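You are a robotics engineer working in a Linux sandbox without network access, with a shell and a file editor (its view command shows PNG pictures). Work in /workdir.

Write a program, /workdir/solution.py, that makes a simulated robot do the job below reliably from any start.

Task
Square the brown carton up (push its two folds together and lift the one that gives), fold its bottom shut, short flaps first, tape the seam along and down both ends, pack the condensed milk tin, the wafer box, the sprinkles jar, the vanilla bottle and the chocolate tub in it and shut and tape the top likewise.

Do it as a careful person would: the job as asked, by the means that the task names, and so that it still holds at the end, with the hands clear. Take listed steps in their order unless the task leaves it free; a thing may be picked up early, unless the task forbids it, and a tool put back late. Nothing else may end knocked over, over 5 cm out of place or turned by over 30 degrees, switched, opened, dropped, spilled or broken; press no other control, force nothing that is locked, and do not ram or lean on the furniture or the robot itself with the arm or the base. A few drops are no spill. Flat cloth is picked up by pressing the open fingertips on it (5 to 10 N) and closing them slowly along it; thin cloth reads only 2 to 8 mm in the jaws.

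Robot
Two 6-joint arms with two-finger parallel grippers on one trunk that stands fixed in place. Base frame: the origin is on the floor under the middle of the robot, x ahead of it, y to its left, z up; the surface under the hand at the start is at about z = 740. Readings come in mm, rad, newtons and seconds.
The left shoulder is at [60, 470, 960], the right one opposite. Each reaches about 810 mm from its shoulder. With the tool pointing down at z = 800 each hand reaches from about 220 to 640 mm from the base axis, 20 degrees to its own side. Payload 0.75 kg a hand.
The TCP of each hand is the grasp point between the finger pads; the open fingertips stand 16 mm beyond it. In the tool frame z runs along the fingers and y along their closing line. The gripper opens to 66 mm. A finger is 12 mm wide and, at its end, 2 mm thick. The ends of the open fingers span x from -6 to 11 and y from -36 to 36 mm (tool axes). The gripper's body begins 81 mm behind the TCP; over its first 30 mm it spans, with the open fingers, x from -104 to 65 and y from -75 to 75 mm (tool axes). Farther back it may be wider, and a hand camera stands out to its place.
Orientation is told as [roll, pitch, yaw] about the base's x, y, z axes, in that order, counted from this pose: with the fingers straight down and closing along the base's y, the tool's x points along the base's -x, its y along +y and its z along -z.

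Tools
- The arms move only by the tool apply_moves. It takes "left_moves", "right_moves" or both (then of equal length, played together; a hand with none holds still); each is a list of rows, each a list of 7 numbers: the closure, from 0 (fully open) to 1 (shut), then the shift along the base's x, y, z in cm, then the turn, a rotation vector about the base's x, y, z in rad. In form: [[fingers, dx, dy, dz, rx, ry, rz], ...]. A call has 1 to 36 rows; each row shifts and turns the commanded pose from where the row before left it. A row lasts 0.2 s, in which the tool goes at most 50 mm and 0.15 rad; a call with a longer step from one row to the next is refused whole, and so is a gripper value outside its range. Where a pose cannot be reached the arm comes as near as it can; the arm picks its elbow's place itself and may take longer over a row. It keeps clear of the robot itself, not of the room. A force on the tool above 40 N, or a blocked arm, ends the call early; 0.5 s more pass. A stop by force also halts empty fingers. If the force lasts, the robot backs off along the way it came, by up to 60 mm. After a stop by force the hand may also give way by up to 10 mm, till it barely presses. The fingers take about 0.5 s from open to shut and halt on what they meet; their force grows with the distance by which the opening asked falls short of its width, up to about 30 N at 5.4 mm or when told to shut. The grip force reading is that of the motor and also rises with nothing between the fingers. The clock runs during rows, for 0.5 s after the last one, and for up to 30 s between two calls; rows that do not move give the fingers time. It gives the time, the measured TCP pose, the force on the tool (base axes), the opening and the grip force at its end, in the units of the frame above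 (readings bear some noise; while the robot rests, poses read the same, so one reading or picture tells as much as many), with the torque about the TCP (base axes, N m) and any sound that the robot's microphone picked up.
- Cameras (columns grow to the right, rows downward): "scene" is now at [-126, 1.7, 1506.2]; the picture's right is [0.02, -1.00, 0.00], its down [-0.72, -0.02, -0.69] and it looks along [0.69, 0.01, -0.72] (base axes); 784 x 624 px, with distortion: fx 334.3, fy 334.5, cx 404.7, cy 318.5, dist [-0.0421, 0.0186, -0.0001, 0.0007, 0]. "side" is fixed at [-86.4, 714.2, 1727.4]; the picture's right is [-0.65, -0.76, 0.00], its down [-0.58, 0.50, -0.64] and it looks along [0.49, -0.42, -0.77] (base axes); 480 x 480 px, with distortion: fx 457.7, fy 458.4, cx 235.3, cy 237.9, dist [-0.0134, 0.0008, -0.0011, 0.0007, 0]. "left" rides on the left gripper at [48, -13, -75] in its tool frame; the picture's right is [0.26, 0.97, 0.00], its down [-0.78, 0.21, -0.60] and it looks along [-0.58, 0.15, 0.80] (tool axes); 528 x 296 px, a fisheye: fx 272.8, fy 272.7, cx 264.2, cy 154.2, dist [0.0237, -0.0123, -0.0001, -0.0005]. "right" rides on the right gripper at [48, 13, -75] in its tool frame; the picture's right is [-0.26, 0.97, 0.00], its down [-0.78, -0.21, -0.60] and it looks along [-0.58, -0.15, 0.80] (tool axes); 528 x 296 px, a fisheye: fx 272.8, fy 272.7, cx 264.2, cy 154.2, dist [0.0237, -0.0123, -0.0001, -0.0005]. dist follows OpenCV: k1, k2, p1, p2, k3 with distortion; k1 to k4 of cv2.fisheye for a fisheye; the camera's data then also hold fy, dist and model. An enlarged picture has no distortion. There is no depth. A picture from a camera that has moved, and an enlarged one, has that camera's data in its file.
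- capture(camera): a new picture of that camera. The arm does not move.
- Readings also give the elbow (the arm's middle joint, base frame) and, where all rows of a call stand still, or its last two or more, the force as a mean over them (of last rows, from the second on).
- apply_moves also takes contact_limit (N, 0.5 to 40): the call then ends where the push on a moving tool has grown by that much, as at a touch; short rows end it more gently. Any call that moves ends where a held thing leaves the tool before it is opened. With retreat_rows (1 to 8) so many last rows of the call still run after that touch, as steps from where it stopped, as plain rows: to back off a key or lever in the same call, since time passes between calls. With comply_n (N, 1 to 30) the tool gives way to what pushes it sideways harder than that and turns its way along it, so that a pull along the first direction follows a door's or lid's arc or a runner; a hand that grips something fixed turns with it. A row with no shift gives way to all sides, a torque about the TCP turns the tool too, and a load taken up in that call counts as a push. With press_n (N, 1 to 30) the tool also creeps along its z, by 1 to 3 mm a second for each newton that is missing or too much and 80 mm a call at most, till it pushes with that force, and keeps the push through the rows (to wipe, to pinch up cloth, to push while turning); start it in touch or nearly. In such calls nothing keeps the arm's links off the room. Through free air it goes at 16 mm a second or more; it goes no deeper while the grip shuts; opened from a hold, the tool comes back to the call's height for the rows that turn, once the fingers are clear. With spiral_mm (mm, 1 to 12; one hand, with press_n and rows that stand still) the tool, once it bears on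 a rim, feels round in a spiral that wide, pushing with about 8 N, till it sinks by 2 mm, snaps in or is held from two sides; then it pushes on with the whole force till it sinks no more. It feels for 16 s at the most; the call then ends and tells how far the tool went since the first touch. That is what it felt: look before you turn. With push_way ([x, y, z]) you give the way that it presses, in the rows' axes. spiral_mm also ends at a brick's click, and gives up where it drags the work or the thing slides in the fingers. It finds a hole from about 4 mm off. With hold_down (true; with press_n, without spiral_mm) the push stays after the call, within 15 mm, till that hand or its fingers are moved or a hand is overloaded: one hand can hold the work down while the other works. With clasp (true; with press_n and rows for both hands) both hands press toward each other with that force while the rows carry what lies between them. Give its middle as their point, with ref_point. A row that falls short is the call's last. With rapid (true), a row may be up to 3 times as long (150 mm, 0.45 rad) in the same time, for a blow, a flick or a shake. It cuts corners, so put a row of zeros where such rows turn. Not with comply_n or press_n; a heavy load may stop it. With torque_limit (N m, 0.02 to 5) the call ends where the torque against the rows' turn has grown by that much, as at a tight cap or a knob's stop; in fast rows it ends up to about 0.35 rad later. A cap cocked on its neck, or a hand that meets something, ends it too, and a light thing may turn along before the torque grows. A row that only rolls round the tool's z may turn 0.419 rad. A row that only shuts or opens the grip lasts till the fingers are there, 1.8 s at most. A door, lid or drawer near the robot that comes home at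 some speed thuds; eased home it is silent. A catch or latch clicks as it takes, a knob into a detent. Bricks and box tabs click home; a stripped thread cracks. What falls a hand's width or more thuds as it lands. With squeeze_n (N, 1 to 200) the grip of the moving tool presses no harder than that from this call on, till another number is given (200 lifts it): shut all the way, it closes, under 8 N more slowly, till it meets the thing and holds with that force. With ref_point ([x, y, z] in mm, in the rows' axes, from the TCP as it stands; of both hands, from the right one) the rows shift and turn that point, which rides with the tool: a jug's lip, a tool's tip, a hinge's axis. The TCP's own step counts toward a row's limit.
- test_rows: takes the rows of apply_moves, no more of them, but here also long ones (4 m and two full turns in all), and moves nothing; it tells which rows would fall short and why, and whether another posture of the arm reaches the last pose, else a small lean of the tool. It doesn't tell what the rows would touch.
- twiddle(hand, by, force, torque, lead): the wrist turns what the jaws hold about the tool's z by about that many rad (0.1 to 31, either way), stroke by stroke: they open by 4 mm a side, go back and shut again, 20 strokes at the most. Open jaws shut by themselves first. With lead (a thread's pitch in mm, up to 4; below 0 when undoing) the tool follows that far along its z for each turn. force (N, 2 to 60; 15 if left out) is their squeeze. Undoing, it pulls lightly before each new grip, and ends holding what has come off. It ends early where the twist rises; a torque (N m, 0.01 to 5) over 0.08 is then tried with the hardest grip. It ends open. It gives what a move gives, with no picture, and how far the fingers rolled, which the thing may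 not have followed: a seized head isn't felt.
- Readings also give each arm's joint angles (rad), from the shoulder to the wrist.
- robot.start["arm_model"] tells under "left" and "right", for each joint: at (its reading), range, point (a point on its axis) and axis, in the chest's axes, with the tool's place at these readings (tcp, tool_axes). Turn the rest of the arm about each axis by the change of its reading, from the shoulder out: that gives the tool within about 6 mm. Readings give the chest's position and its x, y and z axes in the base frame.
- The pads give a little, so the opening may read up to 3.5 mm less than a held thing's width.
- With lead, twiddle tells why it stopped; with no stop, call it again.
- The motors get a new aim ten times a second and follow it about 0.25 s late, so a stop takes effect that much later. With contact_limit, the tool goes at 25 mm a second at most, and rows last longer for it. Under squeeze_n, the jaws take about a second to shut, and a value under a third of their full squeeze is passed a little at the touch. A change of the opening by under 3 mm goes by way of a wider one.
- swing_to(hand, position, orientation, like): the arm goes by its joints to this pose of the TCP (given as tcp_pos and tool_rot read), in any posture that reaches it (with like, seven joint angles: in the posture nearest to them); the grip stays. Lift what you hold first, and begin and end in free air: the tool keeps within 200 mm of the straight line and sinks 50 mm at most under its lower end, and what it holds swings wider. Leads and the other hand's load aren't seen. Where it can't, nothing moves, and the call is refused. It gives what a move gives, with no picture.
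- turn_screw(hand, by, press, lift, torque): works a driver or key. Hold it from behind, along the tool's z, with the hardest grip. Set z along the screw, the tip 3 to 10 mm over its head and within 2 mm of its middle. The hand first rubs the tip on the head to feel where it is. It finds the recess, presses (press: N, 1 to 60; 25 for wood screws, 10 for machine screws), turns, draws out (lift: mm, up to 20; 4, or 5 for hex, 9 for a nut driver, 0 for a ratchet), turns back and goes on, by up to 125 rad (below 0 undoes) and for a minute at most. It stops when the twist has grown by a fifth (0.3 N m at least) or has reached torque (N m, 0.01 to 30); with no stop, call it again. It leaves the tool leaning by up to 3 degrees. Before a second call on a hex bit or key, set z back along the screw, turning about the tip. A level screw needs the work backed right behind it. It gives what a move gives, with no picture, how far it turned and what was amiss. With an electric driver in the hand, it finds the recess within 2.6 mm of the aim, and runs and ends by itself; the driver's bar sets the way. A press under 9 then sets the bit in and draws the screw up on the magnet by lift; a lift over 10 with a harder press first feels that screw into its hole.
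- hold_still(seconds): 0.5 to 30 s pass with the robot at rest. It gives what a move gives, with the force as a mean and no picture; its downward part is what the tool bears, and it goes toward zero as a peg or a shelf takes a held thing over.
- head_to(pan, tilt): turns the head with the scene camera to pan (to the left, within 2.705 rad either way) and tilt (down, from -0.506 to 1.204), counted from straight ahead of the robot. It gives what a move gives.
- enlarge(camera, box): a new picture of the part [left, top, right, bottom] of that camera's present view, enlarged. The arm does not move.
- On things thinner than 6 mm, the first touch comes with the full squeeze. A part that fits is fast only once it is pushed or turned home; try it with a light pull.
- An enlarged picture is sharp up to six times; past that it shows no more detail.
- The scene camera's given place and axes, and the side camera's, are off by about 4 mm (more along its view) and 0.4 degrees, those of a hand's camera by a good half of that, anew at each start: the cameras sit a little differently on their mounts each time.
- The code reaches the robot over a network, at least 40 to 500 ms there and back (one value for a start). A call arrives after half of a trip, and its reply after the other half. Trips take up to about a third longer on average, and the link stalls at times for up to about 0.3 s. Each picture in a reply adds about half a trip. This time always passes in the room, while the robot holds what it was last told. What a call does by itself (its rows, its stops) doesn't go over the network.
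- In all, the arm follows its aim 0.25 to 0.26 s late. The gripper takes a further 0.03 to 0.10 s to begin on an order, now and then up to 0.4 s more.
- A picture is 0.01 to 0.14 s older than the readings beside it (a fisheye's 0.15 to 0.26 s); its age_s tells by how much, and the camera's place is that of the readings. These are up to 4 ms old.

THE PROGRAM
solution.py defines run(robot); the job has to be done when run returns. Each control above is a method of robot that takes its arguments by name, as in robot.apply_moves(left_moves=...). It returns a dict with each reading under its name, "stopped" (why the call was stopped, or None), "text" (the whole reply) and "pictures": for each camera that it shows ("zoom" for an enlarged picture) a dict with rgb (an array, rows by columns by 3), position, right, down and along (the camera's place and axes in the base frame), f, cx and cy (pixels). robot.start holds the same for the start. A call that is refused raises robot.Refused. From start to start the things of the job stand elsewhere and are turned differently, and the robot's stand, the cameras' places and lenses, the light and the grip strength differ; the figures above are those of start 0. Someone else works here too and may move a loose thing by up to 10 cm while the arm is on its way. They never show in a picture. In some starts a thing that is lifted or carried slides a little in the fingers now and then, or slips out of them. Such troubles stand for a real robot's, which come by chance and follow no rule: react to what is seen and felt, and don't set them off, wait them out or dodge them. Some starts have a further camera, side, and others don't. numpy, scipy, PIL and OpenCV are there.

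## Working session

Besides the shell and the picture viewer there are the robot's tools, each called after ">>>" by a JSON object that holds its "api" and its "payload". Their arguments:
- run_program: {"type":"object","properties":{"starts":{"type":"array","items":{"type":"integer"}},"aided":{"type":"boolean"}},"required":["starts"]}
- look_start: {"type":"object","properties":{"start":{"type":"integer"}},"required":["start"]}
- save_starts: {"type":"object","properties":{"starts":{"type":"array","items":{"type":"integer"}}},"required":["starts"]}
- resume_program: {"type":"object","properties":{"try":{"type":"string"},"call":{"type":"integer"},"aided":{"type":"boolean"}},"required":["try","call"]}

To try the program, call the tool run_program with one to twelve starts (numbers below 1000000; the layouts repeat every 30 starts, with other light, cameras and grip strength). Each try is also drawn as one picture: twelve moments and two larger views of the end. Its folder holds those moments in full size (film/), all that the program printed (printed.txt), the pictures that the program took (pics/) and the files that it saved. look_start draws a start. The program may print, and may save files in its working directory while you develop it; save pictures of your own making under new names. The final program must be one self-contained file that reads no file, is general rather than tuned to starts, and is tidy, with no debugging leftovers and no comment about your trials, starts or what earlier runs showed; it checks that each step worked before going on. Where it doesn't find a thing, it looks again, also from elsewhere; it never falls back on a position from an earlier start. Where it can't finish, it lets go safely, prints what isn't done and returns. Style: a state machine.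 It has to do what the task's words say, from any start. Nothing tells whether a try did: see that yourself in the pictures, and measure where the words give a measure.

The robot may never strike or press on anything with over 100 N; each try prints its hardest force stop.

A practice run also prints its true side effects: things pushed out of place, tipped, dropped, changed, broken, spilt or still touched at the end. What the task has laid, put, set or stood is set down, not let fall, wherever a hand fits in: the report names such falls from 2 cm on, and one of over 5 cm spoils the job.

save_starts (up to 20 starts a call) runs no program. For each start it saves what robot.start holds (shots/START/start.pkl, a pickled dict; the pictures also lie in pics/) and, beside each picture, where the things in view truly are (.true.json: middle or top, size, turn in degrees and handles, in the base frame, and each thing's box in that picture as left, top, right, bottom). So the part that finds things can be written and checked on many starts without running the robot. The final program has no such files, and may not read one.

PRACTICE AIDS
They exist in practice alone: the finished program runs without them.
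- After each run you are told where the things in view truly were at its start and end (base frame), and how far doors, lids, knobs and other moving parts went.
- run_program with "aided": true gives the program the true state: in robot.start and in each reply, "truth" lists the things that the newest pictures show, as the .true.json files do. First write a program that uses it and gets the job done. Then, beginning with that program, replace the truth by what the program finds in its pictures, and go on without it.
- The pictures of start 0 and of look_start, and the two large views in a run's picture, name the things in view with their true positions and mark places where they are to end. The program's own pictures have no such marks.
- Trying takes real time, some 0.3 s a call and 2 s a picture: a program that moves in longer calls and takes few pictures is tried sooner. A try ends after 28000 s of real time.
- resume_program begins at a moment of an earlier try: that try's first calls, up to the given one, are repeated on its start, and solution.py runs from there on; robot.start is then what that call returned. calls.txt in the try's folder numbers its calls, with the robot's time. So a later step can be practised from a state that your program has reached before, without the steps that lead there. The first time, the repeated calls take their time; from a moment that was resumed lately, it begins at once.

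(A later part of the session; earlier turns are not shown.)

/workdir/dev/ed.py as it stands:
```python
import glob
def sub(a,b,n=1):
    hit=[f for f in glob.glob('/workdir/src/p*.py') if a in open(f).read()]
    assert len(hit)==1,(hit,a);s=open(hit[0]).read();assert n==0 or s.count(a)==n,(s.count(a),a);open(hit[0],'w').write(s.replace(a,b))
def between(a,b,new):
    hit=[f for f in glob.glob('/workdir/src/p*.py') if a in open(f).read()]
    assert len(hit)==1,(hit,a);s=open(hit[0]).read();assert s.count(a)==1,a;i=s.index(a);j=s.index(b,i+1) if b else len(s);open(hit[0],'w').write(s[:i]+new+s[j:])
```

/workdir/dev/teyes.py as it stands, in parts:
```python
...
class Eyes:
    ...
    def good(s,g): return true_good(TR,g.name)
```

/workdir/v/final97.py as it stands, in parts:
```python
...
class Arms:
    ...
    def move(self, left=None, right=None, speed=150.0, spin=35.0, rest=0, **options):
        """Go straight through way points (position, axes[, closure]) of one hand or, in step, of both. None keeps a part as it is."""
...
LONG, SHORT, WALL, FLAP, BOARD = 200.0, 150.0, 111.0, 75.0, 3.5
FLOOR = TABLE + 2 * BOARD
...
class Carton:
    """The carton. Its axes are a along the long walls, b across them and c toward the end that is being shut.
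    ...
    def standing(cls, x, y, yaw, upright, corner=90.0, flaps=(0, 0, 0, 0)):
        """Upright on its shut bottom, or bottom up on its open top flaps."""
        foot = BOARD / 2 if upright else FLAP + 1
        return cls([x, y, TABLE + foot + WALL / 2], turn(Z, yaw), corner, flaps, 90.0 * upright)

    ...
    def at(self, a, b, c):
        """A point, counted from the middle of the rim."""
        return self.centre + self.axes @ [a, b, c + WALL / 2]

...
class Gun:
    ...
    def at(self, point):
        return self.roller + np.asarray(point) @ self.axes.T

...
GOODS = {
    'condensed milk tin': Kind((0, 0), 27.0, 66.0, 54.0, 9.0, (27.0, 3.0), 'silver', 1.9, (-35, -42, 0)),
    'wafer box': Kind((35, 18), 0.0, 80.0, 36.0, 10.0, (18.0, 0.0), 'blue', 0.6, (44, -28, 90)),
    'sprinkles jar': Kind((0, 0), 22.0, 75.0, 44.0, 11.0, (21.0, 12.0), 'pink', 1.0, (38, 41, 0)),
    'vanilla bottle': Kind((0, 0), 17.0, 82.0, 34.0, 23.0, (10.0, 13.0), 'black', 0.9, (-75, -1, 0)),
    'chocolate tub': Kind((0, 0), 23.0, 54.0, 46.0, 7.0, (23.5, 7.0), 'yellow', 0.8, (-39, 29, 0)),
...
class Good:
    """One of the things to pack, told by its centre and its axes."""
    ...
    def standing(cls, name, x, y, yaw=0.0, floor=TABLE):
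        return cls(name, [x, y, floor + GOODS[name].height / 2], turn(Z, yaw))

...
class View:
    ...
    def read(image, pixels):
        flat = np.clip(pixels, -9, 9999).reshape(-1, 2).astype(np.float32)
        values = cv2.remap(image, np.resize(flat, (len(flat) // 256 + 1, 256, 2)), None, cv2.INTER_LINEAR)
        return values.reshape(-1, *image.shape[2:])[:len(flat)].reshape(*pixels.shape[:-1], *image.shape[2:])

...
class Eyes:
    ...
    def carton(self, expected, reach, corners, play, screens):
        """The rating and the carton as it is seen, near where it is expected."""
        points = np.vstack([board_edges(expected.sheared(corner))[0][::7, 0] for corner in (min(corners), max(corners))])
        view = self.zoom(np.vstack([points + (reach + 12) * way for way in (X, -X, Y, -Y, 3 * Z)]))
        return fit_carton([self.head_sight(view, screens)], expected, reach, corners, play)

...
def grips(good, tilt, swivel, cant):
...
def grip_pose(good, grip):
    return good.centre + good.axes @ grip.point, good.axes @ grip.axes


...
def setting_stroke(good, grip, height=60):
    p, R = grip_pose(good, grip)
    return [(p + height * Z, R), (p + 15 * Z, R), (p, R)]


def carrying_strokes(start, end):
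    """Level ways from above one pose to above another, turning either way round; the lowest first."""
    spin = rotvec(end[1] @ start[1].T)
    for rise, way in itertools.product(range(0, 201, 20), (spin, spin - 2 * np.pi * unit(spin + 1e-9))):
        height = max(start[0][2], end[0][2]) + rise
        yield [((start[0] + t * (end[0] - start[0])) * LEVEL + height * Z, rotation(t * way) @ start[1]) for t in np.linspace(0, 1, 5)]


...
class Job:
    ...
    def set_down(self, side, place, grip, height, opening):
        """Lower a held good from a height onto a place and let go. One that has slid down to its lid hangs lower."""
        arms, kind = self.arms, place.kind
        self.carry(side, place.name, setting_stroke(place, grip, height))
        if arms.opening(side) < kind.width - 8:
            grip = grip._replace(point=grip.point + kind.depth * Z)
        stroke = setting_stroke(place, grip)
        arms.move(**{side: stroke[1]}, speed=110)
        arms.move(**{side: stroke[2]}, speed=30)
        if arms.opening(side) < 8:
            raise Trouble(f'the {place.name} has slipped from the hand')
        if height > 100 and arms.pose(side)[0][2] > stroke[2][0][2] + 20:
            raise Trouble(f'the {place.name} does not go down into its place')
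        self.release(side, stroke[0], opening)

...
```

```bash
cd /workdir && python3 - <<'E'
exec(open('dev/ed.py').read())
sub('''def carrying_strokes(start, end):''','''def rim_passage(carton, good, grip):
    """The poses by which a good keeps well off the rim on its way down to its place in the carton."""
    p, R = grip_pose(good, grip)
    place = ((good.centre - carton.centre) @ carton.axes)[:2]
    extent = np.abs(carton.axes.T @ good.axes)[:2, :2] @ good.kind.half + good.kind.radius
    free = [LONG / 2, SHORT / 2] - extent - 18
    inward = carton.axes[:, :2] @ (np.clip(place, -free, free) - place)
    return [(p + inward + 130 * Z, R), (p + inward + 96 * Z, R), (p + 82 * Z, R)]


def carrying_strokes(start, end):''')
sub('''        stroke = setting_stroke(place, grip)
        arms.move(**{side: stroke[1]}, speed=110)
''','''        stroke, over_rim = setting_stroke(place, grip), height > WALL
        passage = rim_passage(self.carton, place, grip) if over_rim else []
        arms.move(**{side: passage + [stroke[1]]}, speed=110)
''')
sub('''        if height > 100 and arms.pose''','''        if over_rim and arms.pose''')
E
dev/final && diff v/final97.py solution.py; python3 - <<'E'
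import sys;sys.path.insert(0,'/workdir');sys.dont_write_bytecode=True
from solution import *
box=Carton.standing(397,-139,-49,True)
for n,k in GOODS.items():
    g=Good.standing(n,*box.at(*k.slot[:2],0)[:2],box.yaw+k.slot[2],FLOOR);gr=next(grips(g,0,0,0))
    print(n,[np.round((p-grip_pose(g,gr)[0])@box.axes,1).tolist() for p,R in rim_passage(box,g,gr)])
E
cp solution.py v/final99.py; rm -rf v/src99; cp -r src v/src99
```

```text
  2470  16632 129513 solution.py
2460:            print(f'{state.__name__}: {trouble}')
2468:        print('Not done: ' + '; '.join(job.undone()) + '.')
2470:        print('The carton is packed, shut and taped.')
1589a1590,1599
> def rim_passage(carton, good, grip):
>     """The poses by which a good keeps well off the rim on its way down to its place in the carton."""
>     p, R = grip_pose(good, grip)
>     place = ((good.centre - carton.centre) @ carton.axes)[:2]
>     extent = np.abs(carton.axes.T @ good.axes)[:2, :2] @ good.kind.half + good.kind.radius
>     free = [LONG / 2, SHORT / 2] - extent - 18
>     inward = carton.axes[:, :2] @ (np.clip(place, -free, free) - place)
>     return [(p + inward + 130 * Z, R), (p + inward + 96 * Z, R), (p + 82 * Z, R)]
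> 
> 
2285,2286c2295,2297
<         stroke = setting_stroke(place, grip)
<         arms.move(**{side: stroke[1]}, speed=110)
---
>         stroke, over_rim = setting_stroke(place, grip), height > WALL
>         passage = rim_passage(self.carton, place, grip) if over_rim else []
>         arms.move(**{side: passage + [stroke[1]]}, speed=110)
2290c2301
<         if height > 100 and arms.pose(side)[0][2] > stroke[2][0][2] + 20:
---
>         if over_rim and arms.pose(side)[0][2] > stroke[2][0][2] + 20:
condensed milk tin [[-0.0, 12.0, 130.0], [-0.0, 12.0, 96.0], [0.0, 0.0, 82.0]]
wafer box [[0.0, 6.0, 130.0], [0.0, 6.0, 96.0], [0.0, 0.0, 82.0]]
sprinkles jar [[-0.0, -6.0, 130.0], [-0.0, -6.0, 96.0], [0.0, 0.0, 82.0]]
vanilla bottle [[10.0, -0.0, 130.0], [10.0, -0.0, 96.0], [0.0, 0.0, 82.0]]
chocolate tub [[0.0, 0.0, 130.0], [0.0, 0.0, 96.0], [0.0, 0.0, 82.0]]
```

>>> {"api": "run_program", "payload": {"starts": [157,168,169,170,171,172,173,174,175,176,177,178]}}

```text
start 157: the program ran to its end; ended at 1138 s after 532 calls; force stops 0; side effects: none; picture: runs/099_start157/film.png
truly, at the start (base frame, mm): brown carton middle [433.0, -59.0, 742.0], turned -84.0 degrees; condensed milk tin middle [519.0, 123.0, 773.0], turned 105.0 degrees; brown carton inside top [384.0, -64.0, 818.0], turned -84.0 degrees; wafer box middle [693.0, 228.0, 780.0], turned -158.0 degrees; sprinkles jar middle [655.0, 116.0, 777.0], turned -99.0 degrees; vanilla bottle middle [369.0, 152.0, 781.0], turned 160.0 degrees; chocolate tub middle [541.0, 204.0, 767.0], turned 15.0 degrees; brown carton left bottom flap middle [341.0, -43.0, 748.0], turned to 0.0 degrees (shut 90.0, open 0.0); brown carton front bottom flap middle [340.0, -69.0, 742.0], turned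 to 0.0 degrees (shut 90.0, open 0.0); brown carton left wall middle [430.0, -34.0, 748.0], turned to 2.0 degrees (shut 90.0, open 0.0); brown carton back bottom flap middle [356.0, -218.0, 751.0], turned to 0.0 degrees (shut 90.0, open 0.0); brown carton back wall middle [449.0, -208.0, 751.0], turned to 178.0 degrees (shut 90.0, open 0.0); coil spring middle [423.0, 276.0, 762.0], turned -90.0 degrees; avocado wedge middle [332.0, 306.0, 756.0], turned -84.0 degrees; brown carton left top flap middle [520.0, -24.0, 748.0], turned to 0.0 degrees (shut 90.0, open 0.0); brown carton front top flap middle [526.0, -48.0, 742.0], turned to 0.0 degrees (shut 90.0, open 0.0)
truly, at the end (base frame, mm): brown carton middle [459.0, -89.0, 797.0], turned -48.0 degrees; condensed milk tin middle [345.0, -148.0, 780.0], turned -48.0 degrees; brown carton inside top [402.0, -140.0, 748.0], turned -48.0 degrees; wafer box middle [412.0, -195.0, 787.0], turned 46.0 degrees; sprinkles jar middle [458.0, -142.0, 785.0], turned 174.0 degrees; vanilla bottle middle [352.0, -89.0, 788.0], turned -145.0 degrees; chocolate tub middle [398.0, -100.0, 774.0], turned -63.0 degrees; push pop tube middle [319.0, -622.0, 777.0], turned -90.0 degrees; push pop lid middle [311.0, -536.0, 749.0], turned -90.0 degrees; avocado cube middle [332.0, 364.0, 756.0], turned -96.0 degrees; crank paddle middle [460.0, 356.0, 800.0], turned 0.0 degrees; push pop tube middle [401.0, -622.0, 777.0], turned -90.0 degrees; push pop lid middle [398.0, -536.0, 749.0], turned -90.0 degrees; avocado wedge middle [332.0, 306.0, 756.0], turned -84.0 degrees; blue tasting dish middle [332.0, 335.0, 744.0], turned -90.0 degrees; plunger middle [330.0, -741.0, 780.0], turned -90.0 degrees
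truly, parts that move: brown carton left bottom flap turns from 90 (shut) to 0 (open) degrees: 0 at the start, 0 to 100.2 on the way, 89.7 at the end; brown carton front bottom flap turns from 90 (shut) to 0 (open) degrees: 0 at the start, -3.7 to 90.3 on the way, 90 at the end; brown carton left wall turns from 90 (shut) to 0 (open) degrees: 2 at the start, 2 to 93.2 on the way, 87.4 at the end; brown carton back bottom flap turns from 90 (shut) to 0 (open) degrees: 0 at the start, -10.6 to 90.6 on the way, 90 at the end; brown carton back wall turns from 90 (shut) to 0 (open) degrees: 178 at the start, 86.8 to 178 on the way, 92.6 at the end; brown carton left top flap turns from 90 (shut) to 0 (open) degrees: 0 at the start, -62.5 to 99.6 on the way, 89.9 at the end; brown carton front top flap turns from 90 (shut) to 0 (open) degrees: 0 at the start, -60.3 to 90.5 on the way, 90.3 at the end; brown carton back top flap turns from 90 (shut) to 0 (open) degrees: 0 at the start, -62.1 to 90.3 on the way, 90.2 at the end
The carton is packed, shut and taped.

start 168: the program ran to its end; ended at 1085 s after 523 calls; force stops 0; side effects: none; picture: runs/099_start168/film.png
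truly, at the start (base frame, mm): brown carton middle [442.0, -80.0, 742.0], turned -78.0 degrees; condensed milk tin middle [451.0, 136.0, 773.0], turned 98.0 degrees; brown carton inside top [394.0, -91.0, 818.0], turned -78.0 degrees; wafer box middle [593.0, 21.0, 780.0], turned 95.0 degrees; sprinkles jar middle [558.0, 134.0, 777.0], turned -91.0 degrees; vanilla bottle middle [294.0, 21.0, 781.0], turned -22.0 degrees; chocolate tub middle [594.0, 235.0, 767.0], turned 118.0 degrees; coil spring middle [423.0, 276.0, 762.0], turned -90.0 degrees; avocado wedge middle [332.0, 306.0, 756.0], turned -84.0 degrees; lock knob middle [477.0, 276.0, 761.0], turned -90.0 degrees; crank paddle middle [460.0, 356.0, 800.0], turned 0.0 degrees; blue tasting dish middle [332.0, 335.0, 744.0], turned -90.0 degrees; oak peg board middle [450.0, 328.0, 757.0], turned -90.0 degrees; avocado cube middle [332.0, 364.0, 756.0], turned -96.0 degrees; brown carton left bottom flap middle [349.0, -74.0, 748.0], turned to 0.0 degrees (shut 90.0, open 0.0); brown carton back bottom flap middle [381.0, -246.0, 751.0], turned to 0.0 degrees (shut 90.0, open 0.0)
truly, at the end (base frame, mm): brown carton middle [454.0, -110.0, 797.0], turned -47.0 degrees; condensed milk tin middle [347.0, -169.0, 780.0], turned -169.0 degrees; brown carton inside top [399.0, -162.0, 748.0], turned -47.0 degrees; wafer box middle [412.0, -216.0, 787.0], turned 44.0 degrees; sprinkles jar middle [455.0, -165.0, 785.0], turned 132.0 degrees; vanilla bottle middle [345.0, -111.0, 788.0], turned 81.0 degrees; chocolate tub middle [397.0, -115.0, 774.0], turned 46.0 degrees; push pop tube middle [319.0, -622.0, 777.0], turned -90.0 degrees; push pop lid middle [311.0, -536.0, 749.0], turned -90.0 degrees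; avocado cube middle [332.0, 364.0, 756.0], turned -96.0 degrees; push pop tube middle [401.0, -622.0, 777.0], turned -90.0 degrees; push pop lid middle [398.0, -536.0, 749.0], turned -90.0 degrees; crank paddle middle [460.0, 356.0, 800.0], turned 0.0 degrees; avocado wedge middle [332.0, 306.0, 756.0], turned -84.0 degrees; blue tasting dish middle [332.0, 335.0, 744.0], turned -90.0 degrees; plunger middle [330.0, -741.0, 780.0], turned -90.0 degrees
truly, parts that move: brown carton left bottom flap turns from 90 (shut) to 0 (open) degrees: 0 at the start, 0 to 101.9 on the way, 89.7 at the end; brown carton back bottom flap turns from 90 (shut) to 0 (open) degrees: 0 at the start, -10.4 to 90.3 on the way, 90 at the end; brown carton front bottom flap turns from 90 (shut) to 0 (open) degrees: 0 at the start, -3.9 to 90.3 on the way, 90 at the end; brown carton right bottom flap turns from 90 (shut) to 0 (open) degrees: -0 at the start, -0.6 to 102.2 on the way, 89.7 at the end; brown carton left wall turns from 90 (shut) to 0 (open) degrees: 2 at the start, 2 to 93.6 on the way, 87.4 at the end; brown carton left top flap turns from 90 (shut) to 0 (open) degrees: 0 at the start, -61.6 to 99.6 on the way, 90 at the end; brown carton front top flap turns from 90 (shut) to 0 (open) degrees: 0 at the start, -60.6 to 90.5 on the way, 90.3 at the end; brown carton back wall turns from 90 (shut) to 0 (open) degrees: 178 at the start, 86.4 to 178 on the way, 92.6 at the end
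The carton is packed, shut and taped.

start 169: the program ran to its end; ended at 947 s after 486 calls; force stops 0; side effects: none; picture: runs/099_start169/film.png
truly, at the start (base frame, mm): brown carton middle [527.0, -137.0, 742.0], turned -94.0 degrees; condensed milk tin middle [300.0, -136.0, 773.0], turned -108.0 degrees; brown carton inside top [478.0, -133.0, 818.0], turned -94.0 degrees; wafer box middle [549.0, 106.0, 780.0], turned -98.0 degrees; sprinkles jar middle [563.0, 31.0, 777.0], turned -90.0 degrees; vanilla bottle middle [492.0, 27.0, 781.0], turned -98.0 degrees; chocolate tub middle [432.0, 53.0, 767.0], turned 0.0 degrees; brown carton back bottom flap middle [424.0, -280.0, 751.0], turned to 0.0 degrees (shut 90.0, open 0.0); yellow pudding basin middle [465.0, 410.0, 776.0], turned -90.0 degrees; brown carton front bottom flap middle [434.0, -130.0, 742.0], turned to 0.0 degrees (shut 90.0, open 0.0); brown carton left bottom flap middle [439.0, -105.0, 748.0], turned to 0.0 degrees (shut 90.0, open 0.0); brown carton back wall middle [517.0, -286.0, 751.0], turned to 178.0 degrees (shut 90.0, open 0.0); brown carton left wall middle [529.0, -111.0, 748.0], turned to 2.0 degrees (shut 90.0, open 0.0); brown carton back top flap middle [611.0, -292.0, 751.0], turned to 0.0 degrees (shut 90.0, open 0.0); green tape gun middle [455.0, -484.0, 769.0], turned -10.0 degrees; brown carton left top flap middle [619.0, -117.0, 748.0], turned to 0.0 degrees (shut 90.0, open 0.0)
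truly, at the end (base frame, mm): brown carton middle [459.0, -114.0, 797.0], turned -48.0 degrees; condensed milk tin middle [349.0, -176.0, 780.0], turned 140.0 degrees; brown carton inside top [402.0, -166.0, 748.0], turned -48.0 degrees; wafer box middle [416.0, -219.0, 787.0], turned -138.0 degrees; sprinkles jar middle [460.0, -170.0, 785.0], turned 23.0 degrees; vanilla bottle middle [355.0, -116.0, 788.0], turned 70.0 degrees; chocolate tub middle [399.0, -121.0, 774.0], turned 22.0 degrees; push pop lid middle [311.0, -636.0, 749.0], turned -90.0 degrees; yellow pudding basin middle [465.0, 410.0, 776.0], turned -90.0 degrees; avocado cube middle [332.0, 264.0, 756.0], turned -96.0 degrees; push pop lid middle [398.0, -636.0, 749.0], turned -90.0 degrees; push pop tube middle [319.0, -722.0, 777.0], turned -90.0 degrees; green tape gun middle [458.0, -484.0, 769.0], turned -10.0 degrees; crank paddle middle [460.0, 256.0, 800.0], turned 0.0 degrees; push pop tube middle [401.0, -722.0, 777.0], turned -90.0 degrees; blue tasting dish middle [332.0, 235.0, 744.0], turned -90.0 degrees
truly, parts that move: brown carton back bottom flap turns from 90 (shut) to 0 (open) degrees: 0 at the start, -11 to 90.4 on the way, 90 at the end; brown carton front bottom flap turns from 90 (shut) to 0 (open) degrees: 0 at the start, -3.3 to 90.3 on the way, 90 at the end; brown carton left bottom flap turns from 90 (shut) to 0 (open) degrees: 0 at the start, 0 to 100.8 on the way, 89.7 at the end; brown carton back wall turns from 90 (shut) to 0 (open) degrees: 178 at the start, 86 to 178 on the way, 92.6 at the end; brown carton left wall turns from 90 (shut) to 0 (open) degrees: 2 at the start, 2 to 94 on the way, 87.4 at the end; brown carton back top flap turns from 90 (shut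) to 0 (open) degrees: 0 at the start, -62.8 to 90.3 on the way, 90.2 at the end; brown carton left top flap turns from 90 (shut) to 0 (open) degrees: 0 at the start, -62.4 to 100 on the way, 90 at the end; brown carton front top flap turns from 90 (shut) to 0 (open) degrees: 0 at the start, -61 to 90.6 on the way, 90.3 at the end
The carton is packed, shut and taped.

start 170: the program ran to its end; ended at 1128 s after 514 calls; force stops 0; side effects: none; picture: runs/099_start170/film.png
truly, at the start (base frame, mm): brown carton middle [429.0, -98.0, 742.0], turned -68.0 degrees; condensed milk tin middle [439.0, 65.0, 773.0], turned -158.0 degrees; brown carton inside top [383.0, -117.0, 818.0], turned -68.0 degrees; wafer box middle [642.0, 196.0, 780.0], turned -112.0 degrees; sprinkles jar middle [335.0, 125.0, 777.0], turned 74.0 degrees; vanilla bottle middle [445.0, 135.0, 781.0], turned -6.0 degrees; chocolate tub middle [612.0, 91.0, 767.0], turned 61.0 degrees; brown carton back bottom flap middle [398.0, -272.0, 751.0], turned to 0.0 degrees (shut 90.0, open 0.0); brown carton back wall middle [485.0, -237.0, 751.0], turned to 178.0 degrees (shut 90.0, open 0.0); brown carton front bottom flap middle [342.0, -133.0, 742.0], turned to 0.0 degrees (shut 90.0, open 0.0); brown carton left bottom flap middle [336.0, -108.0, 748.0], turned to 0.0 degrees (shut 90.0, open 0.0); brown carton left wall middle [420.0, -75.0, 748.0], turned to 2.0 degrees (shut 90.0, open 0.0); brown carton back top flap middle [572.0, -202.0, 751.0], turned to 0.0 degrees (shut 90.0, open 0.0); brown carton front top flap middle [516.0, -63.0, 742.0], turned to 0.0 degrees (shut 90.0, open 0.0); brown carton left top flap middle [503.0, -41.0, 748.0], turned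 to 0.0 degrees (shut 90.0, open 0.0); green tape gun middle [472.0, -440.0, 769.0], turned 11.0 degrees
truly, at the end (base frame, mm): brown carton middle [460.0, -107.0, 797.0], turned -46.0 degrees; condensed milk tin middle [351.0, -166.0, 780.0], turned -143.0 degrees; brown carton inside top [404.0, -160.0, 748.0], turned -46.0 degrees; wafer box middle [416.0, -212.0, 787.0], turned 45.0 degrees; sprinkles jar middle [456.0, -161.0, 785.0], turned 120.0 degrees; vanilla bottle middle [355.0, -108.0, 788.0], turned 104.0 degrees; chocolate tub middle [398.0, -118.0, 774.0], turned 0.0 degrees; push pop lid middle [361.0, -586.0, 749.0], turned -90.0 degrees; avocado cube middle [382.0, 314.0, 756.0], turned -96.0 degrees; push pop tube middle [369.0, -672.0, 777.0], turned -90.0 degrees; push pop lid middle [448.0, -586.0, 749.0], turned -90.0 degrees; blue tasting dish middle [382.0, 285.0, 744.0], turned -90.0 degrees; avocado wedge middle [382.0, 256.0, 756.0], turned -84.0 degrees; push pop tube middle [451.0, -672.0, 777.0], turned -90.0 degrees; crank paddle middle [510.0, 306.0, 800.0], turned 0.0 degrees; yellow pudding basin middle [515.0, 460.0, 776.0], turned -90.0 degrees
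truly, parts that move: brown carton back bottom flap turns from 90 (shut) to 0 (open) degrees: 0 at the start, -11.2 to 90.6 on the way, 90 at the end; brown carton back wall turns from 90 (shut) to 0 (open) degrees: 178 at the start, 85.2 to 178 on the way, 92.6 at the end; brown carton front bottom flap turns from 90 (shut) to 0 (open) degrees: 0 at the start, -3.6 to 90.3 on the way, 90 at the end; brown carton left bottom flap turns from 90 (shut) to 0 (open) degrees: 0 at the start, 0 to 100.6 on the way, 89.7 at the end; brown carton left wall turns from 90 (shut) to 0 (open) degrees: 2 at the start, 2 to 94.8 on the way, 87.4 at the end; brown carton back top flap turns from 90 (shut) to 0 (open) degrees: 0 at the start, -60.4 to 90.3 on the way, 90.2 at the end; brown carton front top flap turns from 90 (shut) to 0 (open) degrees: 0 at the start, -59.1 to 90.6 on the way, 90.3 at the end; brown carton left top flap turns from 90 (shut) to 0 (open) degrees: 0 at the start, -61.9 to 101.2 on the way, 90 at the end
The carton is packed, shut and taped.

start 171: the program ran to its end; ended at 939 s after 490 calls; force stops 0; side effects: none; picture: runs/099_start171/film.png
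truly, at the start (base frame, mm): brown carton middle [423.0, -122.0, 742.0], turned -86.0 degrees; condensed milk tin middle [477.0, 153.0, 773.0], turned -90.0 degrees; brown carton inside top [373.0, -125.0, 818.0], turned -86.0 degrees; wafer box middle [461.0, 61.0, 780.0], turned 92.0 degrees; sprinkles jar middle [373.0, 154.0, 777.0], turned 175.0 degrees; vanilla bottle middle [226.0, 118.0, 781.0], turned -165.0 degrees; chocolate tub middle [595.0, 195.0, 767.0], turned -138.0 degrees; coil spring middle [373.0, 226.0, 762.0], turned -90.0 degrees; brown carton left bottom flap middle [331.0, -103.0, 748.0], turned to 0.0 degrees (shut 90.0, open 0.0); brown carton front bottom flap middle [329.0, -128.0, 742.0], turned to 0.0 degrees (shut 90.0, open 0.0); lock knob middle [427.0, 226.0, 761.0], turned -90.0 degrees; avocado wedge middle [282.0, 256.0, 756.0], turned -84.0 degrees; crank paddle middle [410.0, 306.0, 800.0], turned 0.0 degrees; brown carton left wall middle [421.0, -97.0, 748.0], turned to 2.0 degrees (shut 90.0, open 0.0); oak peg board middle [400.0, 278.0, 757.0], turned -90.0 degrees; blue tasting dish middle [282.0, 285.0, 744.0], turned -90.0 degrees
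truly, at the end (base frame, mm): brown carton middle [458.0, -109.0, 797.0], turned -46.0 degrees; condensed milk tin middle [349.0, -171.0, 780.0], turned -160.0 degrees; brown carton inside top [403.0, -163.0, 748.0], turned -46.0 degrees; wafer box middle [413.0, -218.0, 787.0], turned -135.0 degrees; sprinkles jar middle [461.0, -164.0, 785.0], turned 175.0 degrees; vanilla bottle middle [353.0, -109.0, 788.0], turned 150.0 degrees; chocolate tub middle [398.0, -121.0, 774.0], turned 96.0 degrees; push pop lid middle [261.0, -586.0, 749.0], turned -90.0 degrees; crank paddle middle [410.0, 306.0, 800.0], turned 0.0 degrees; yellow pudding basin middle [415.0, 460.0, 776.0], turned -90.0 degrees; avocado cube middle [282.0, 314.0, 756.0], turned -96.0 degrees; push pop lid middle [348.0, -586.0, 749.0], turned -90.0 degrees; push pop tube middle [269.0, -672.0, 777.0], turned -90.0 degrees; push pop tube middle [351.0, -672.0, 777.0], turned -90.0 degrees; green tape gun middle [418.0, -458.0, 769.0], turned 7.0 degrees; blue tasting dish middle [282.0, 285.0, 744.0], turned -90.0 degrees
truly, parts that move: brown carton left bottom flap turns from 90 (shut) to 0 (open) degrees: 0 at the start, 0 to 101.4 on the way, 89.7 at the end; brown carton front bottom flap turns from 90 (shut) to 0 (open) degrees: 0 at the start, -3.7 to 90.3 on the way, 90 at the end; brown carton left wall turns from 90 (shut) to 0 (open) degrees: 2 at the start, 2 to 93.8 on the way, 87.4 at the end; brown carton back bottom flap turns from 90 (shut) to 0 (open) degrees: 0 at the start, -10.2 to 90.6 on the way, 90 at the end; brown carton back wall turns from 90 (shut) to 0 (open) degrees: 178 at the start, 86.2 to 178 on the way, 92.6 at the end; brown carton left top flap turns from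 90 (shut) to 0 (open) degrees: 0 at the start, -62.1 to 101.8 on the way, 90 at the end; brown carton right bottom flap turns from 90 (shut) to 0 (open) degrees: -0 at the start, -0.2 to 101.3 on the way, 89.7 at the end; brown carton front top flap turns from 90 (shut) to 0 (open) degrees: 0 at the start, -60.3 to 90.6 on the way, 90.3 at the end
put_gun_back: right hand out of reach, approached as far as the arm can: row 4 (row 4: the arm can't take that pose from this posture; short by 35.0 mm and 0.07 rad)
The carton is packed, shut and taped.

start 172: the program ran to its end; ended at 997 s after 485 calls; force stops 0; side effects: none; picture: runs/099_start172/film.png
truly, at the start (base frame, mm): brown carton middle [427.0, -25.0, 742.0], turned -89.0 degrees; condensed milk tin middle [306.0, 109.0, 773.0], turned -150.0 degrees; brown carton inside top [377.0, -26.0, 818.0], turned -89.0 degrees; wafer box middle [624.0, 133.0, 780.0], turned -1.0 degrees; sprinkles jar middle [394.0, 113.0, 777.0], turned 3.0 degrees; vanilla bottle middle [611.0, 220.0, 781.0], turned -56.0 degrees; chocolate tub middle [501.0, 183.0, 767.0], turned 113.0 degrees; coil spring middle [423.0, 276.0, 762.0], turned -90.0 degrees; brown carton back bottom flap middle [335.0, -177.0, 751.0], turned to 0.0 degrees (shut 90.0, open 0.0); lock knob middle [477.0, 276.0, 761.0], turned -90.0 degrees; avocado wedge middle [332.0, 306.0, 756.0], turned -84.0 degrees; crank paddle middle [460.0, 356.0, 800.0], turned 0.0 degrees; brown carton right bottom flap middle [339.0, -202.0, 744.0], turned to -0.0 degrees (shut 90.0, open 0.0); brown carton back wall middle [429.0, -175.0, 751.0], turned to 178.0 degrees (shut 90.0, open 0.0); brown carton front bottom flap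 middle [333.0, -27.0, 742.0], turned to 0.0 degrees (shut 90.0, open 0.0); brown carton left bottom flap middle [336.0, -2.0, 748.0], turned to 0.0 degrees (shut 90.0, open 0.0)
truly, at the end (base frame, mm): brown carton middle [453.0, -65.0, 797.0], turned -45.0 degrees; condensed milk tin middle [345.0, -129.0, 780.0], turned -30.0 degrees; brown carton inside top [398.0, -119.0, 748.0], turned -45.0 degrees; wafer box middle [413.0, -171.0, 787.0], turned 33.0 degrees; sprinkles jar middle [457.0, -116.0, 785.0], turned 39.0 degrees; vanilla bottle middle [348.0, -70.0, 788.0], turned -10.0 degrees; chocolate tub middle [395.0, -76.0, 774.0], turned 78.0 degrees; push pop tube middle [319.0, -622.0, 777.0], turned -90.0 degrees; push pop lid middle [311.0, -536.0, 749.0], turned -90.0 degrees; avocado cube middle [332.0, 364.0, 756.0], turned -96.0 degrees; crank paddle middle [460.0, 356.0, 800.0], turned 0.0 degrees; push pop tube middle [401.0, -622.0, 777.0], turned -90.0 degrees; avocado wedge middle [332.0, 306.0, 756.0], turned -84.0 degrees; push pop lid middle [398.0, -536.0, 749.0], turned -90.0 degrees; blue tasting dish middle [332.0, 335.0, 744.0], turned -90.0 degrees; plunger middle [330.0, -741.0, 780.0], turned -90.0 degrees
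truly, parts that move: brown carton back bottom flap turns from 90 (shut) to 0 (open) degrees: 0 at the start, -10.1 to 90.6 on the way, 90 at the end; brown carton right bottom flap turns from 90 (shut) to 0 (open) degrees: -0 at the start, -0.4 to 101.5 on the way, 89.7 at the end; brown carton back wall turns from 90 (shut) to 0 (open) degrees: 178 at the start, 85.8 to 178 on the way, 92.5 at the end; brown carton front bottom flap turns from 90 (shut) to 0 (open) degrees: 0 at the start, -4 to 90.3 on the way, 90 at the end; brown carton left bottom flap turns from 90 (shut) to 0 (open) degrees: 0 at the start, 0 to 101 on the way, 89.7 at the end; brown carton left wall turns from 90 (shut) to 0 (open) degrees: 2 at the start, 2 to 94.2 on the way, 87.5 at the end; brown carton back top flap turns from 90 (shut) to 0 (open) degrees: 0 at the start, -61.2 to 90.3 on the way, 90.2 at the end; brown carton left top flap turns from 90 (shut) to 0 (open) degrees: 0 at the start, -61.1 to 99.8 on the way, 90 at the end
The carton is packed, shut and taped.

start 173: the program ran to its end; ended at 1054 s after 555 calls; force stops 0; side effects: none; picture: runs/099_start173/film.png
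truly, at the start (base frame, mm): brown carton middle [468.0, -213.0, 742.0], turned -91.0 degrees; condensed milk tin middle [301.0, 0.0, 773.0], turned 147.0 degrees; brown carton inside top [419.0, -212.0, 818.0], turned -91.0 degrees; wafer box middle [489.0, -50.0, 780.0], turned 91.0 degrees; sprinkles jar middle [418.0, -38.0, 777.0], turned 132.0 degrees; vanilla bottle middle [398.0, 63.0, 781.0], turned -62.0 degrees; chocolate tub middle [552.0, 76.0, 767.0], turned 143.0 degrees; coil spring middle [373.0, 126.0, 762.0], turned -90.0 degrees; crank paddle middle [410.0, 206.0, 800.0], turned 0.0 degrees; lock knob middle [427.0, 126.0, 761.0], turned -90.0 degrees; avocado wedge middle [282.0, 156.0, 756.0], turned -84.0 degrees; oak peg board middle [400.0, 178.0, 757.0], turned -90.0 degrees; blue tasting dish middle [282.0, 185.0, 744.0], turned -90.0 degrees; avocado cube middle [282.0, 214.0, 756.0], turned -96.0 degrees; brown carton back bottom flap middle [373.0, -362.0, 751.0], turned to 0.0 degrees (shut 90.0, open 0.0); brown carton front bottom flap middle [375.0, -212.0, 742.0], turned to 0.0 degrees (shut 90.0, open 0.0)
truly, at the end (base frame, mm): brown carton middle [453.0, -114.0, 797.0], turned -48.0 degrees; condensed milk tin middle [343.0, -174.0, 780.0], turned 92.0 degrees; brown carton inside top [396.0, -165.0, 748.0], turned -48.0 degrees; wafer box middle [406.0, -218.0, 787.0], turned 31.0 degrees; sprinkles jar middle [453.0, -167.0, 785.0], turned 178.0 degrees; vanilla bottle middle [347.0, -115.0, 788.0], turned -89.0 degrees; chocolate tub middle [397.0, -126.0, 774.0], turned 70.0 degrees; yellow pudding basin middle [415.0, 360.0, 776.0], turned -90.0 degrees; green tape gun middle [410.0, -571.0, 769.0], turned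 -2.0 degrees; push pop lid middle [261.0, -686.0, 749.0], turned -90.0 degrees; push pop lid middle [348.0, -686.0, 749.0], turned -90.0 degrees; crank paddle middle [410.0, 206.0, 800.0], turned 0.0 degrees; avocado cube middle [282.0, 214.0, 756.0], turned -96.0 degrees; push pop tube middle [269.0, -772.0, 777.0], turned -90.0 degrees; push pop lid middle [435.0, -686.0, 749.0], turned -90.0 degrees; push pop tube middle [351.0, -772.0, 777.0], turned -90.0 degrees
truly, parts that move: brown carton back bottom flap turns from 90 (shut) to 0 (open) degrees: 0 at the start, -10.1 to 90.6 on the way, 90 at the end; brown carton front bottom flap turns from 90 (shut) to 0 (open) degrees: 0 at the start, -4.1 to 90.3 on the way, 90 at the end; brown carton left bottom flap turns from 90 (shut) to 0 (open) degrees: 0 at the start, 0 to 100.9 on the way, 89.7 at the end; brown carton right bottom flap turns from 90 (shut) to 0 (open) degrees: -0 at the start, -0.4 to 101.2 on the way, 89.7 at the end; brown carton back wall turns from 90 (shut) to 0 (open) degrees: 178 at the start, 85.9 to 178 on the way, 92.6 at the end; brown carton left wall turns from 90 (shut) to 0 (open) degrees: 2 at the start, 2 to 94.1 on the way, 87.4 at the end; brown carton right wall turns from 90 (shut) to 0 (open) degrees: 2 at the start, 2 to 94.1 on the way, 87.4 at the end; brown carton back top flap turns from 90 (shut) to 0 (open) degrees: 0 at the start, -61.1 to 90.3 on the way, 90.2 at the end
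The carton is packed, shut and taped.

start 174: the program ran to its end; ended at 1317 s after 558 calls; force stops 0; side effects: none; picture: runs/099_start174/film.png
truly, at the start (base frame, mm): brown carton middle [455.0, -40.0, 742.0], turned -94.0 degrees; condensed milk tin middle [422.0, 123.0, 773.0], turned -88.0 degrees; brown carton inside top [405.0, -37.0, 818.0], turned -94.0 degrees; wafer box middle [516.0, 117.0, 780.0], turned 34.0 degrees; sprinkles jar middle [479.0, 196.0, 777.0], turned -72.0 degrees; vanilla bottle middle [571.0, 189.0, 781.0], turned -85.0 degrees; chocolate tub middle [552.0, 262.0, 767.0], turned 97.0 degrees; brown carton left bottom flap middle [367.0, -9.0, 748.0], turned to 0.0 degrees (shut 90.0, open 0.0); brown carton front bottom flap middle [361.0, -34.0, 742.0], turned to 0.0 degrees (shut 90.0, open 0.0); brown carton back bottom flap middle [352.0, -183.0, 751.0], turned to 0.0 degrees (shut 90.0, open 0.0); brown carton left wall middle [456.0, -15.0, 748.0], turned to 2.0 degrees (shut 90.0, open 0.0); brown carton back wall middle [445.0, -189.0, 751.0], turned to 178.0 degrees (shut 90.0, open 0.0); brown carton left top flap middle [546.0, -21.0, 748.0], turned to 0.0 degrees (shut 90.0, open 0.0); brown carton front top flap middle [548.0, -46.0, 742.0], turned to 0.0 degrees (shut 90.0, open 0.0); brown carton back top flap middle [539.0, -196.0, 751.0], turned to 0.0 degrees (shut 90.0, open 0.0); coil spring middle [423.0, 276.0, 762.0], turned -90.0 degrees
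truly, at the end (base frame, mm): brown carton middle [445.0, -71.0, 797.0], turned -47.0 degrees; condensed milk tin middle [335.0, -130.0, 780.0], turned 17.0 degrees; brown carton inside top [389.0, -123.0, 748.0], turned -47.0 degrees; wafer box middle [401.0, -174.0, 787.0], turned 36.0 degrees; sprinkles jar middle [445.0, -126.0, 785.0], turned -124.0 degrees; vanilla bottle middle [337.0, -72.0, 788.0], turned -41.0 degrees; chocolate tub middle [383.0, -80.0, 774.0], turned -81.0 degrees; push pop tube middle [319.0, -622.0, 777.0], turned -90.0 degrees; push pop lid middle [311.0, -536.0, 749.0], turned -90.0 degrees; avocado cube middle [332.0, 364.0, 756.0], turned -96.0 degrees; push pop tube middle [401.0, -622.0, 777.0], turned -90.0 degrees; crank paddle middle [460.0, 356.0, 800.0], turned 0.0 degrees; push pop lid middle [398.0, -536.0, 749.0], turned -90.0 degrees; avocado wedge middle [332.0, 306.0, 756.0], turned -84.0 degrees; plunger middle [330.0, -741.0, 780.0], turned -90.0 degrees; blue tasting dish middle [332.0, 335.0, 744.0], turned -90.0 degrees
truly, parts that move: brown carton left bottom flap turns from 90 (shut) to 0 (open) degrees: 0 at the start, 0 to 101.5 on the way, 89.7 at the end; brown carton front bottom flap turns from 90 (shut) to 0 (open) degrees: 0 at the start, -3.6 to 90.4 on the way, 90 at the end; brown carton back bottom flap turns from 90 (shut) to 0 (open) degrees: 0 at the start, -9.6 to 90.6 on the way, 90 at the end; brown carton left wall turns from 90 (shut) to 0 (open) degrees: 2 at the start, 2 to 94.5 on the way, 87.4 at the end; brown carton back wall turns from 90 (shut) to 0 (open) degrees: 178 at the start, 85.5 to 178 on the way, 92.6 at the end; brown carton left top flap turns from 90 (shut) to 0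 (open) degrees: 0 at the start, -62.1 to 100.8 on the way, 90 at the end; brown carton front top flap turns from 90 (shut) to 0 (open) degrees: 0 at the start, -60.4 to 90.6 on the way, 90.3 at the end; brown carton back top flap turns from 90 (shut) to 0 (open) degrees: 0 at the start, -60.9 to 90.3 on the way, 90.2 at the end
put_gun_back: stopped in row 2 (right hand): the held thing left the tool; the commanded pose is now the measured one
The carton is packed, shut and taped.

start 175: the program ran to its end; ended at 519 s after 266 calls; force stops 0; side effects: kit wafers is still touched; picture: runs/099_start175/film.png
truly, at the start (base frame, mm): brown carton middle [493.0, -50.0, 742.0], turned -79.0 degrees; condensed milk tin middle [440.0, 148.0, 773.0], turned -115.0 degrees; brown carton inside top [445.0, -60.0, 818.0], turned -79.0 degrees; wafer box middle [325.0, 127.0, 780.0], turned 40.0 degrees; sprinkles jar middle [526.0, 190.0, 777.0], turned 83.0 degrees; vanilla bottle middle [578.0, 126.0, 781.0], turned -131.0 degrees; chocolate tub middle [639.0, 236.0, 767.0], turned 42.0 degrees; brown carton left bottom flap middle [400.0, -43.0, 748.0], turned to 0.0 degrees (shut 90.0, open 0.0); brown carton front bottom flap middle [401.0, -68.0, 742.0], turned to 0.0 degrees (shut 90.0, open 0.0); brown carton back bottom flap middle [430.0, -215.0, 751.0], turned to 0.0 degrees (shut 90.0, open 0.0); brown carton left wall middle [489.0, -26.0, 748.0], turned to 2.0 degrees (shut 90.0, open 0.0); brown carton back wall middle [522.0, -197.0, 751.0], turned to 178.0 degrees (shut 90.0, open 0.0); coil spring middle [423.0, 276.0, 762.0], turned -90.0 degrees; crank paddle middle [460.0, 356.0, 800.0], turned 0.0 degrees; avocado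 wedge middle [332.0, 306.0, 756.0], turned -84.0 degrees; lock knob middle [477.0, 276.0, 761.0], turned -90.0 degrees
truly, at the end (base frame, mm): brown carton middle [454.0, -71.0, 797.0], turned -45.0 degrees; condensed milk tin middle [449.0, 203.0, 773.0], turned -115.0 degrees; brown carton inside top [399.0, -125.0, 748.0], turned -45.0 degrees; wafer box middle [430.0, -160.0, 1008.0], turned -136.0 degrees; sprinkles jar middle [526.0, 190.0, 777.0], turned 83.0 degrees; vanilla bottle middle [578.0, 126.0, 781.0], turned -131.0 degrees; chocolate tub middle [639.0, 236.0, 767.0], turned 42.0 degrees; brown carton right top flap middle [497.0, -222.0, 869.0], turned to -58.7 degrees (shut 90.0, open 0.0); brown carton front top flap middle [477.0, -48.0, 873.0], turned to -59.3 degrees (shut 90.0, open 0.0); brown carton back top flap middle [325.0, -207.0, 871.0], turned to -61.5 degrees (shut 90.0, open 0.0); brown carton left top flap middle [306.0, -32.0, 867.0], turned to -61.4 degrees (shut 90.0, open 0.0); brown carton right wall middle [473.0, -200.0, 797.0], turned to 87.4 degrees (shut 90.0, open 0.0); brown carton back wall middle [349.0, -183.0, 797.0], turned to 92.6 degrees (shut 90.0, open 0.0); brown carton left wall middle [330.0, -55.0, 797.0], turned to 87.4 degrees (shut 90.0, open 0.0); brown carton right bottom flap middle [445.0, -174.0, 745.0], turned to 89.8 degrees (shut 90.0, open 0.0); brown carton back bottom flap middle [377.0, -157.0, 742.0], turned to 90.0 degrees (shut 90.0, open 0.0)
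truly, parts that move: brown carton left bottom flap turns from 90 (shut) to 0 (open) degrees: 0 at the start, 0 to 100.8 on the way, 89.8 at the end; brown carton front bottom flap turns from 90 (shut) to 0 (open) degrees: 0 at the start, -3.7 to 90.4 on the way, 90.1 at the end; brown carton back bottom flap turns from 90 (shut) to 0 (open) degrees: 0 at the start, -10.1 to 90.6 on the way, 90 at the end; brown carton left wall turns from 90 (shut) to 0 (open) degrees: 2 at the start, 2 to 94.1 on the way, 87.4 at the end; brown carton back wall turns from 90 (shut) to 0 (open) degrees: 178 at the start, 85.9 to 178 on the way, 92.6 at the end; brown carton left top flap turns from 90 (shut) to 0 (open) degrees: 0 at the start, -61.4 to 0 on the way, -61.4 at the end; brown carton front top flap turns from 90 (shut) to 0 (open) degrees: 0 at the start, -59.7 to 1.9 on the way, -59.3 at the end; brown carton back top flap turns from 90 (shut) to 0 (open) degrees: 0 at the start, -61.9 to 4.7 on the way, -61.5 at the end
pack: the wafer box does not go down into its place
recover: the right arm cannot follow its stroke
recover: the right arm cannot follow its stroke
recover: the right arm cannot follow its stroke
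recover: the right arm cannot follow its stroke
recover: the right arm cannot follow its stroke
Not done: pack the condensed milk tin, the wafer box, the sprinkles jar, the vanilla bottle, the chocolate tub; fold its top shut; tape its top.

start 176: the program ran to its end; ended at 1049 s after 510 calls; force stops 0; side effects: none; picture: runs/099_start176/film.png
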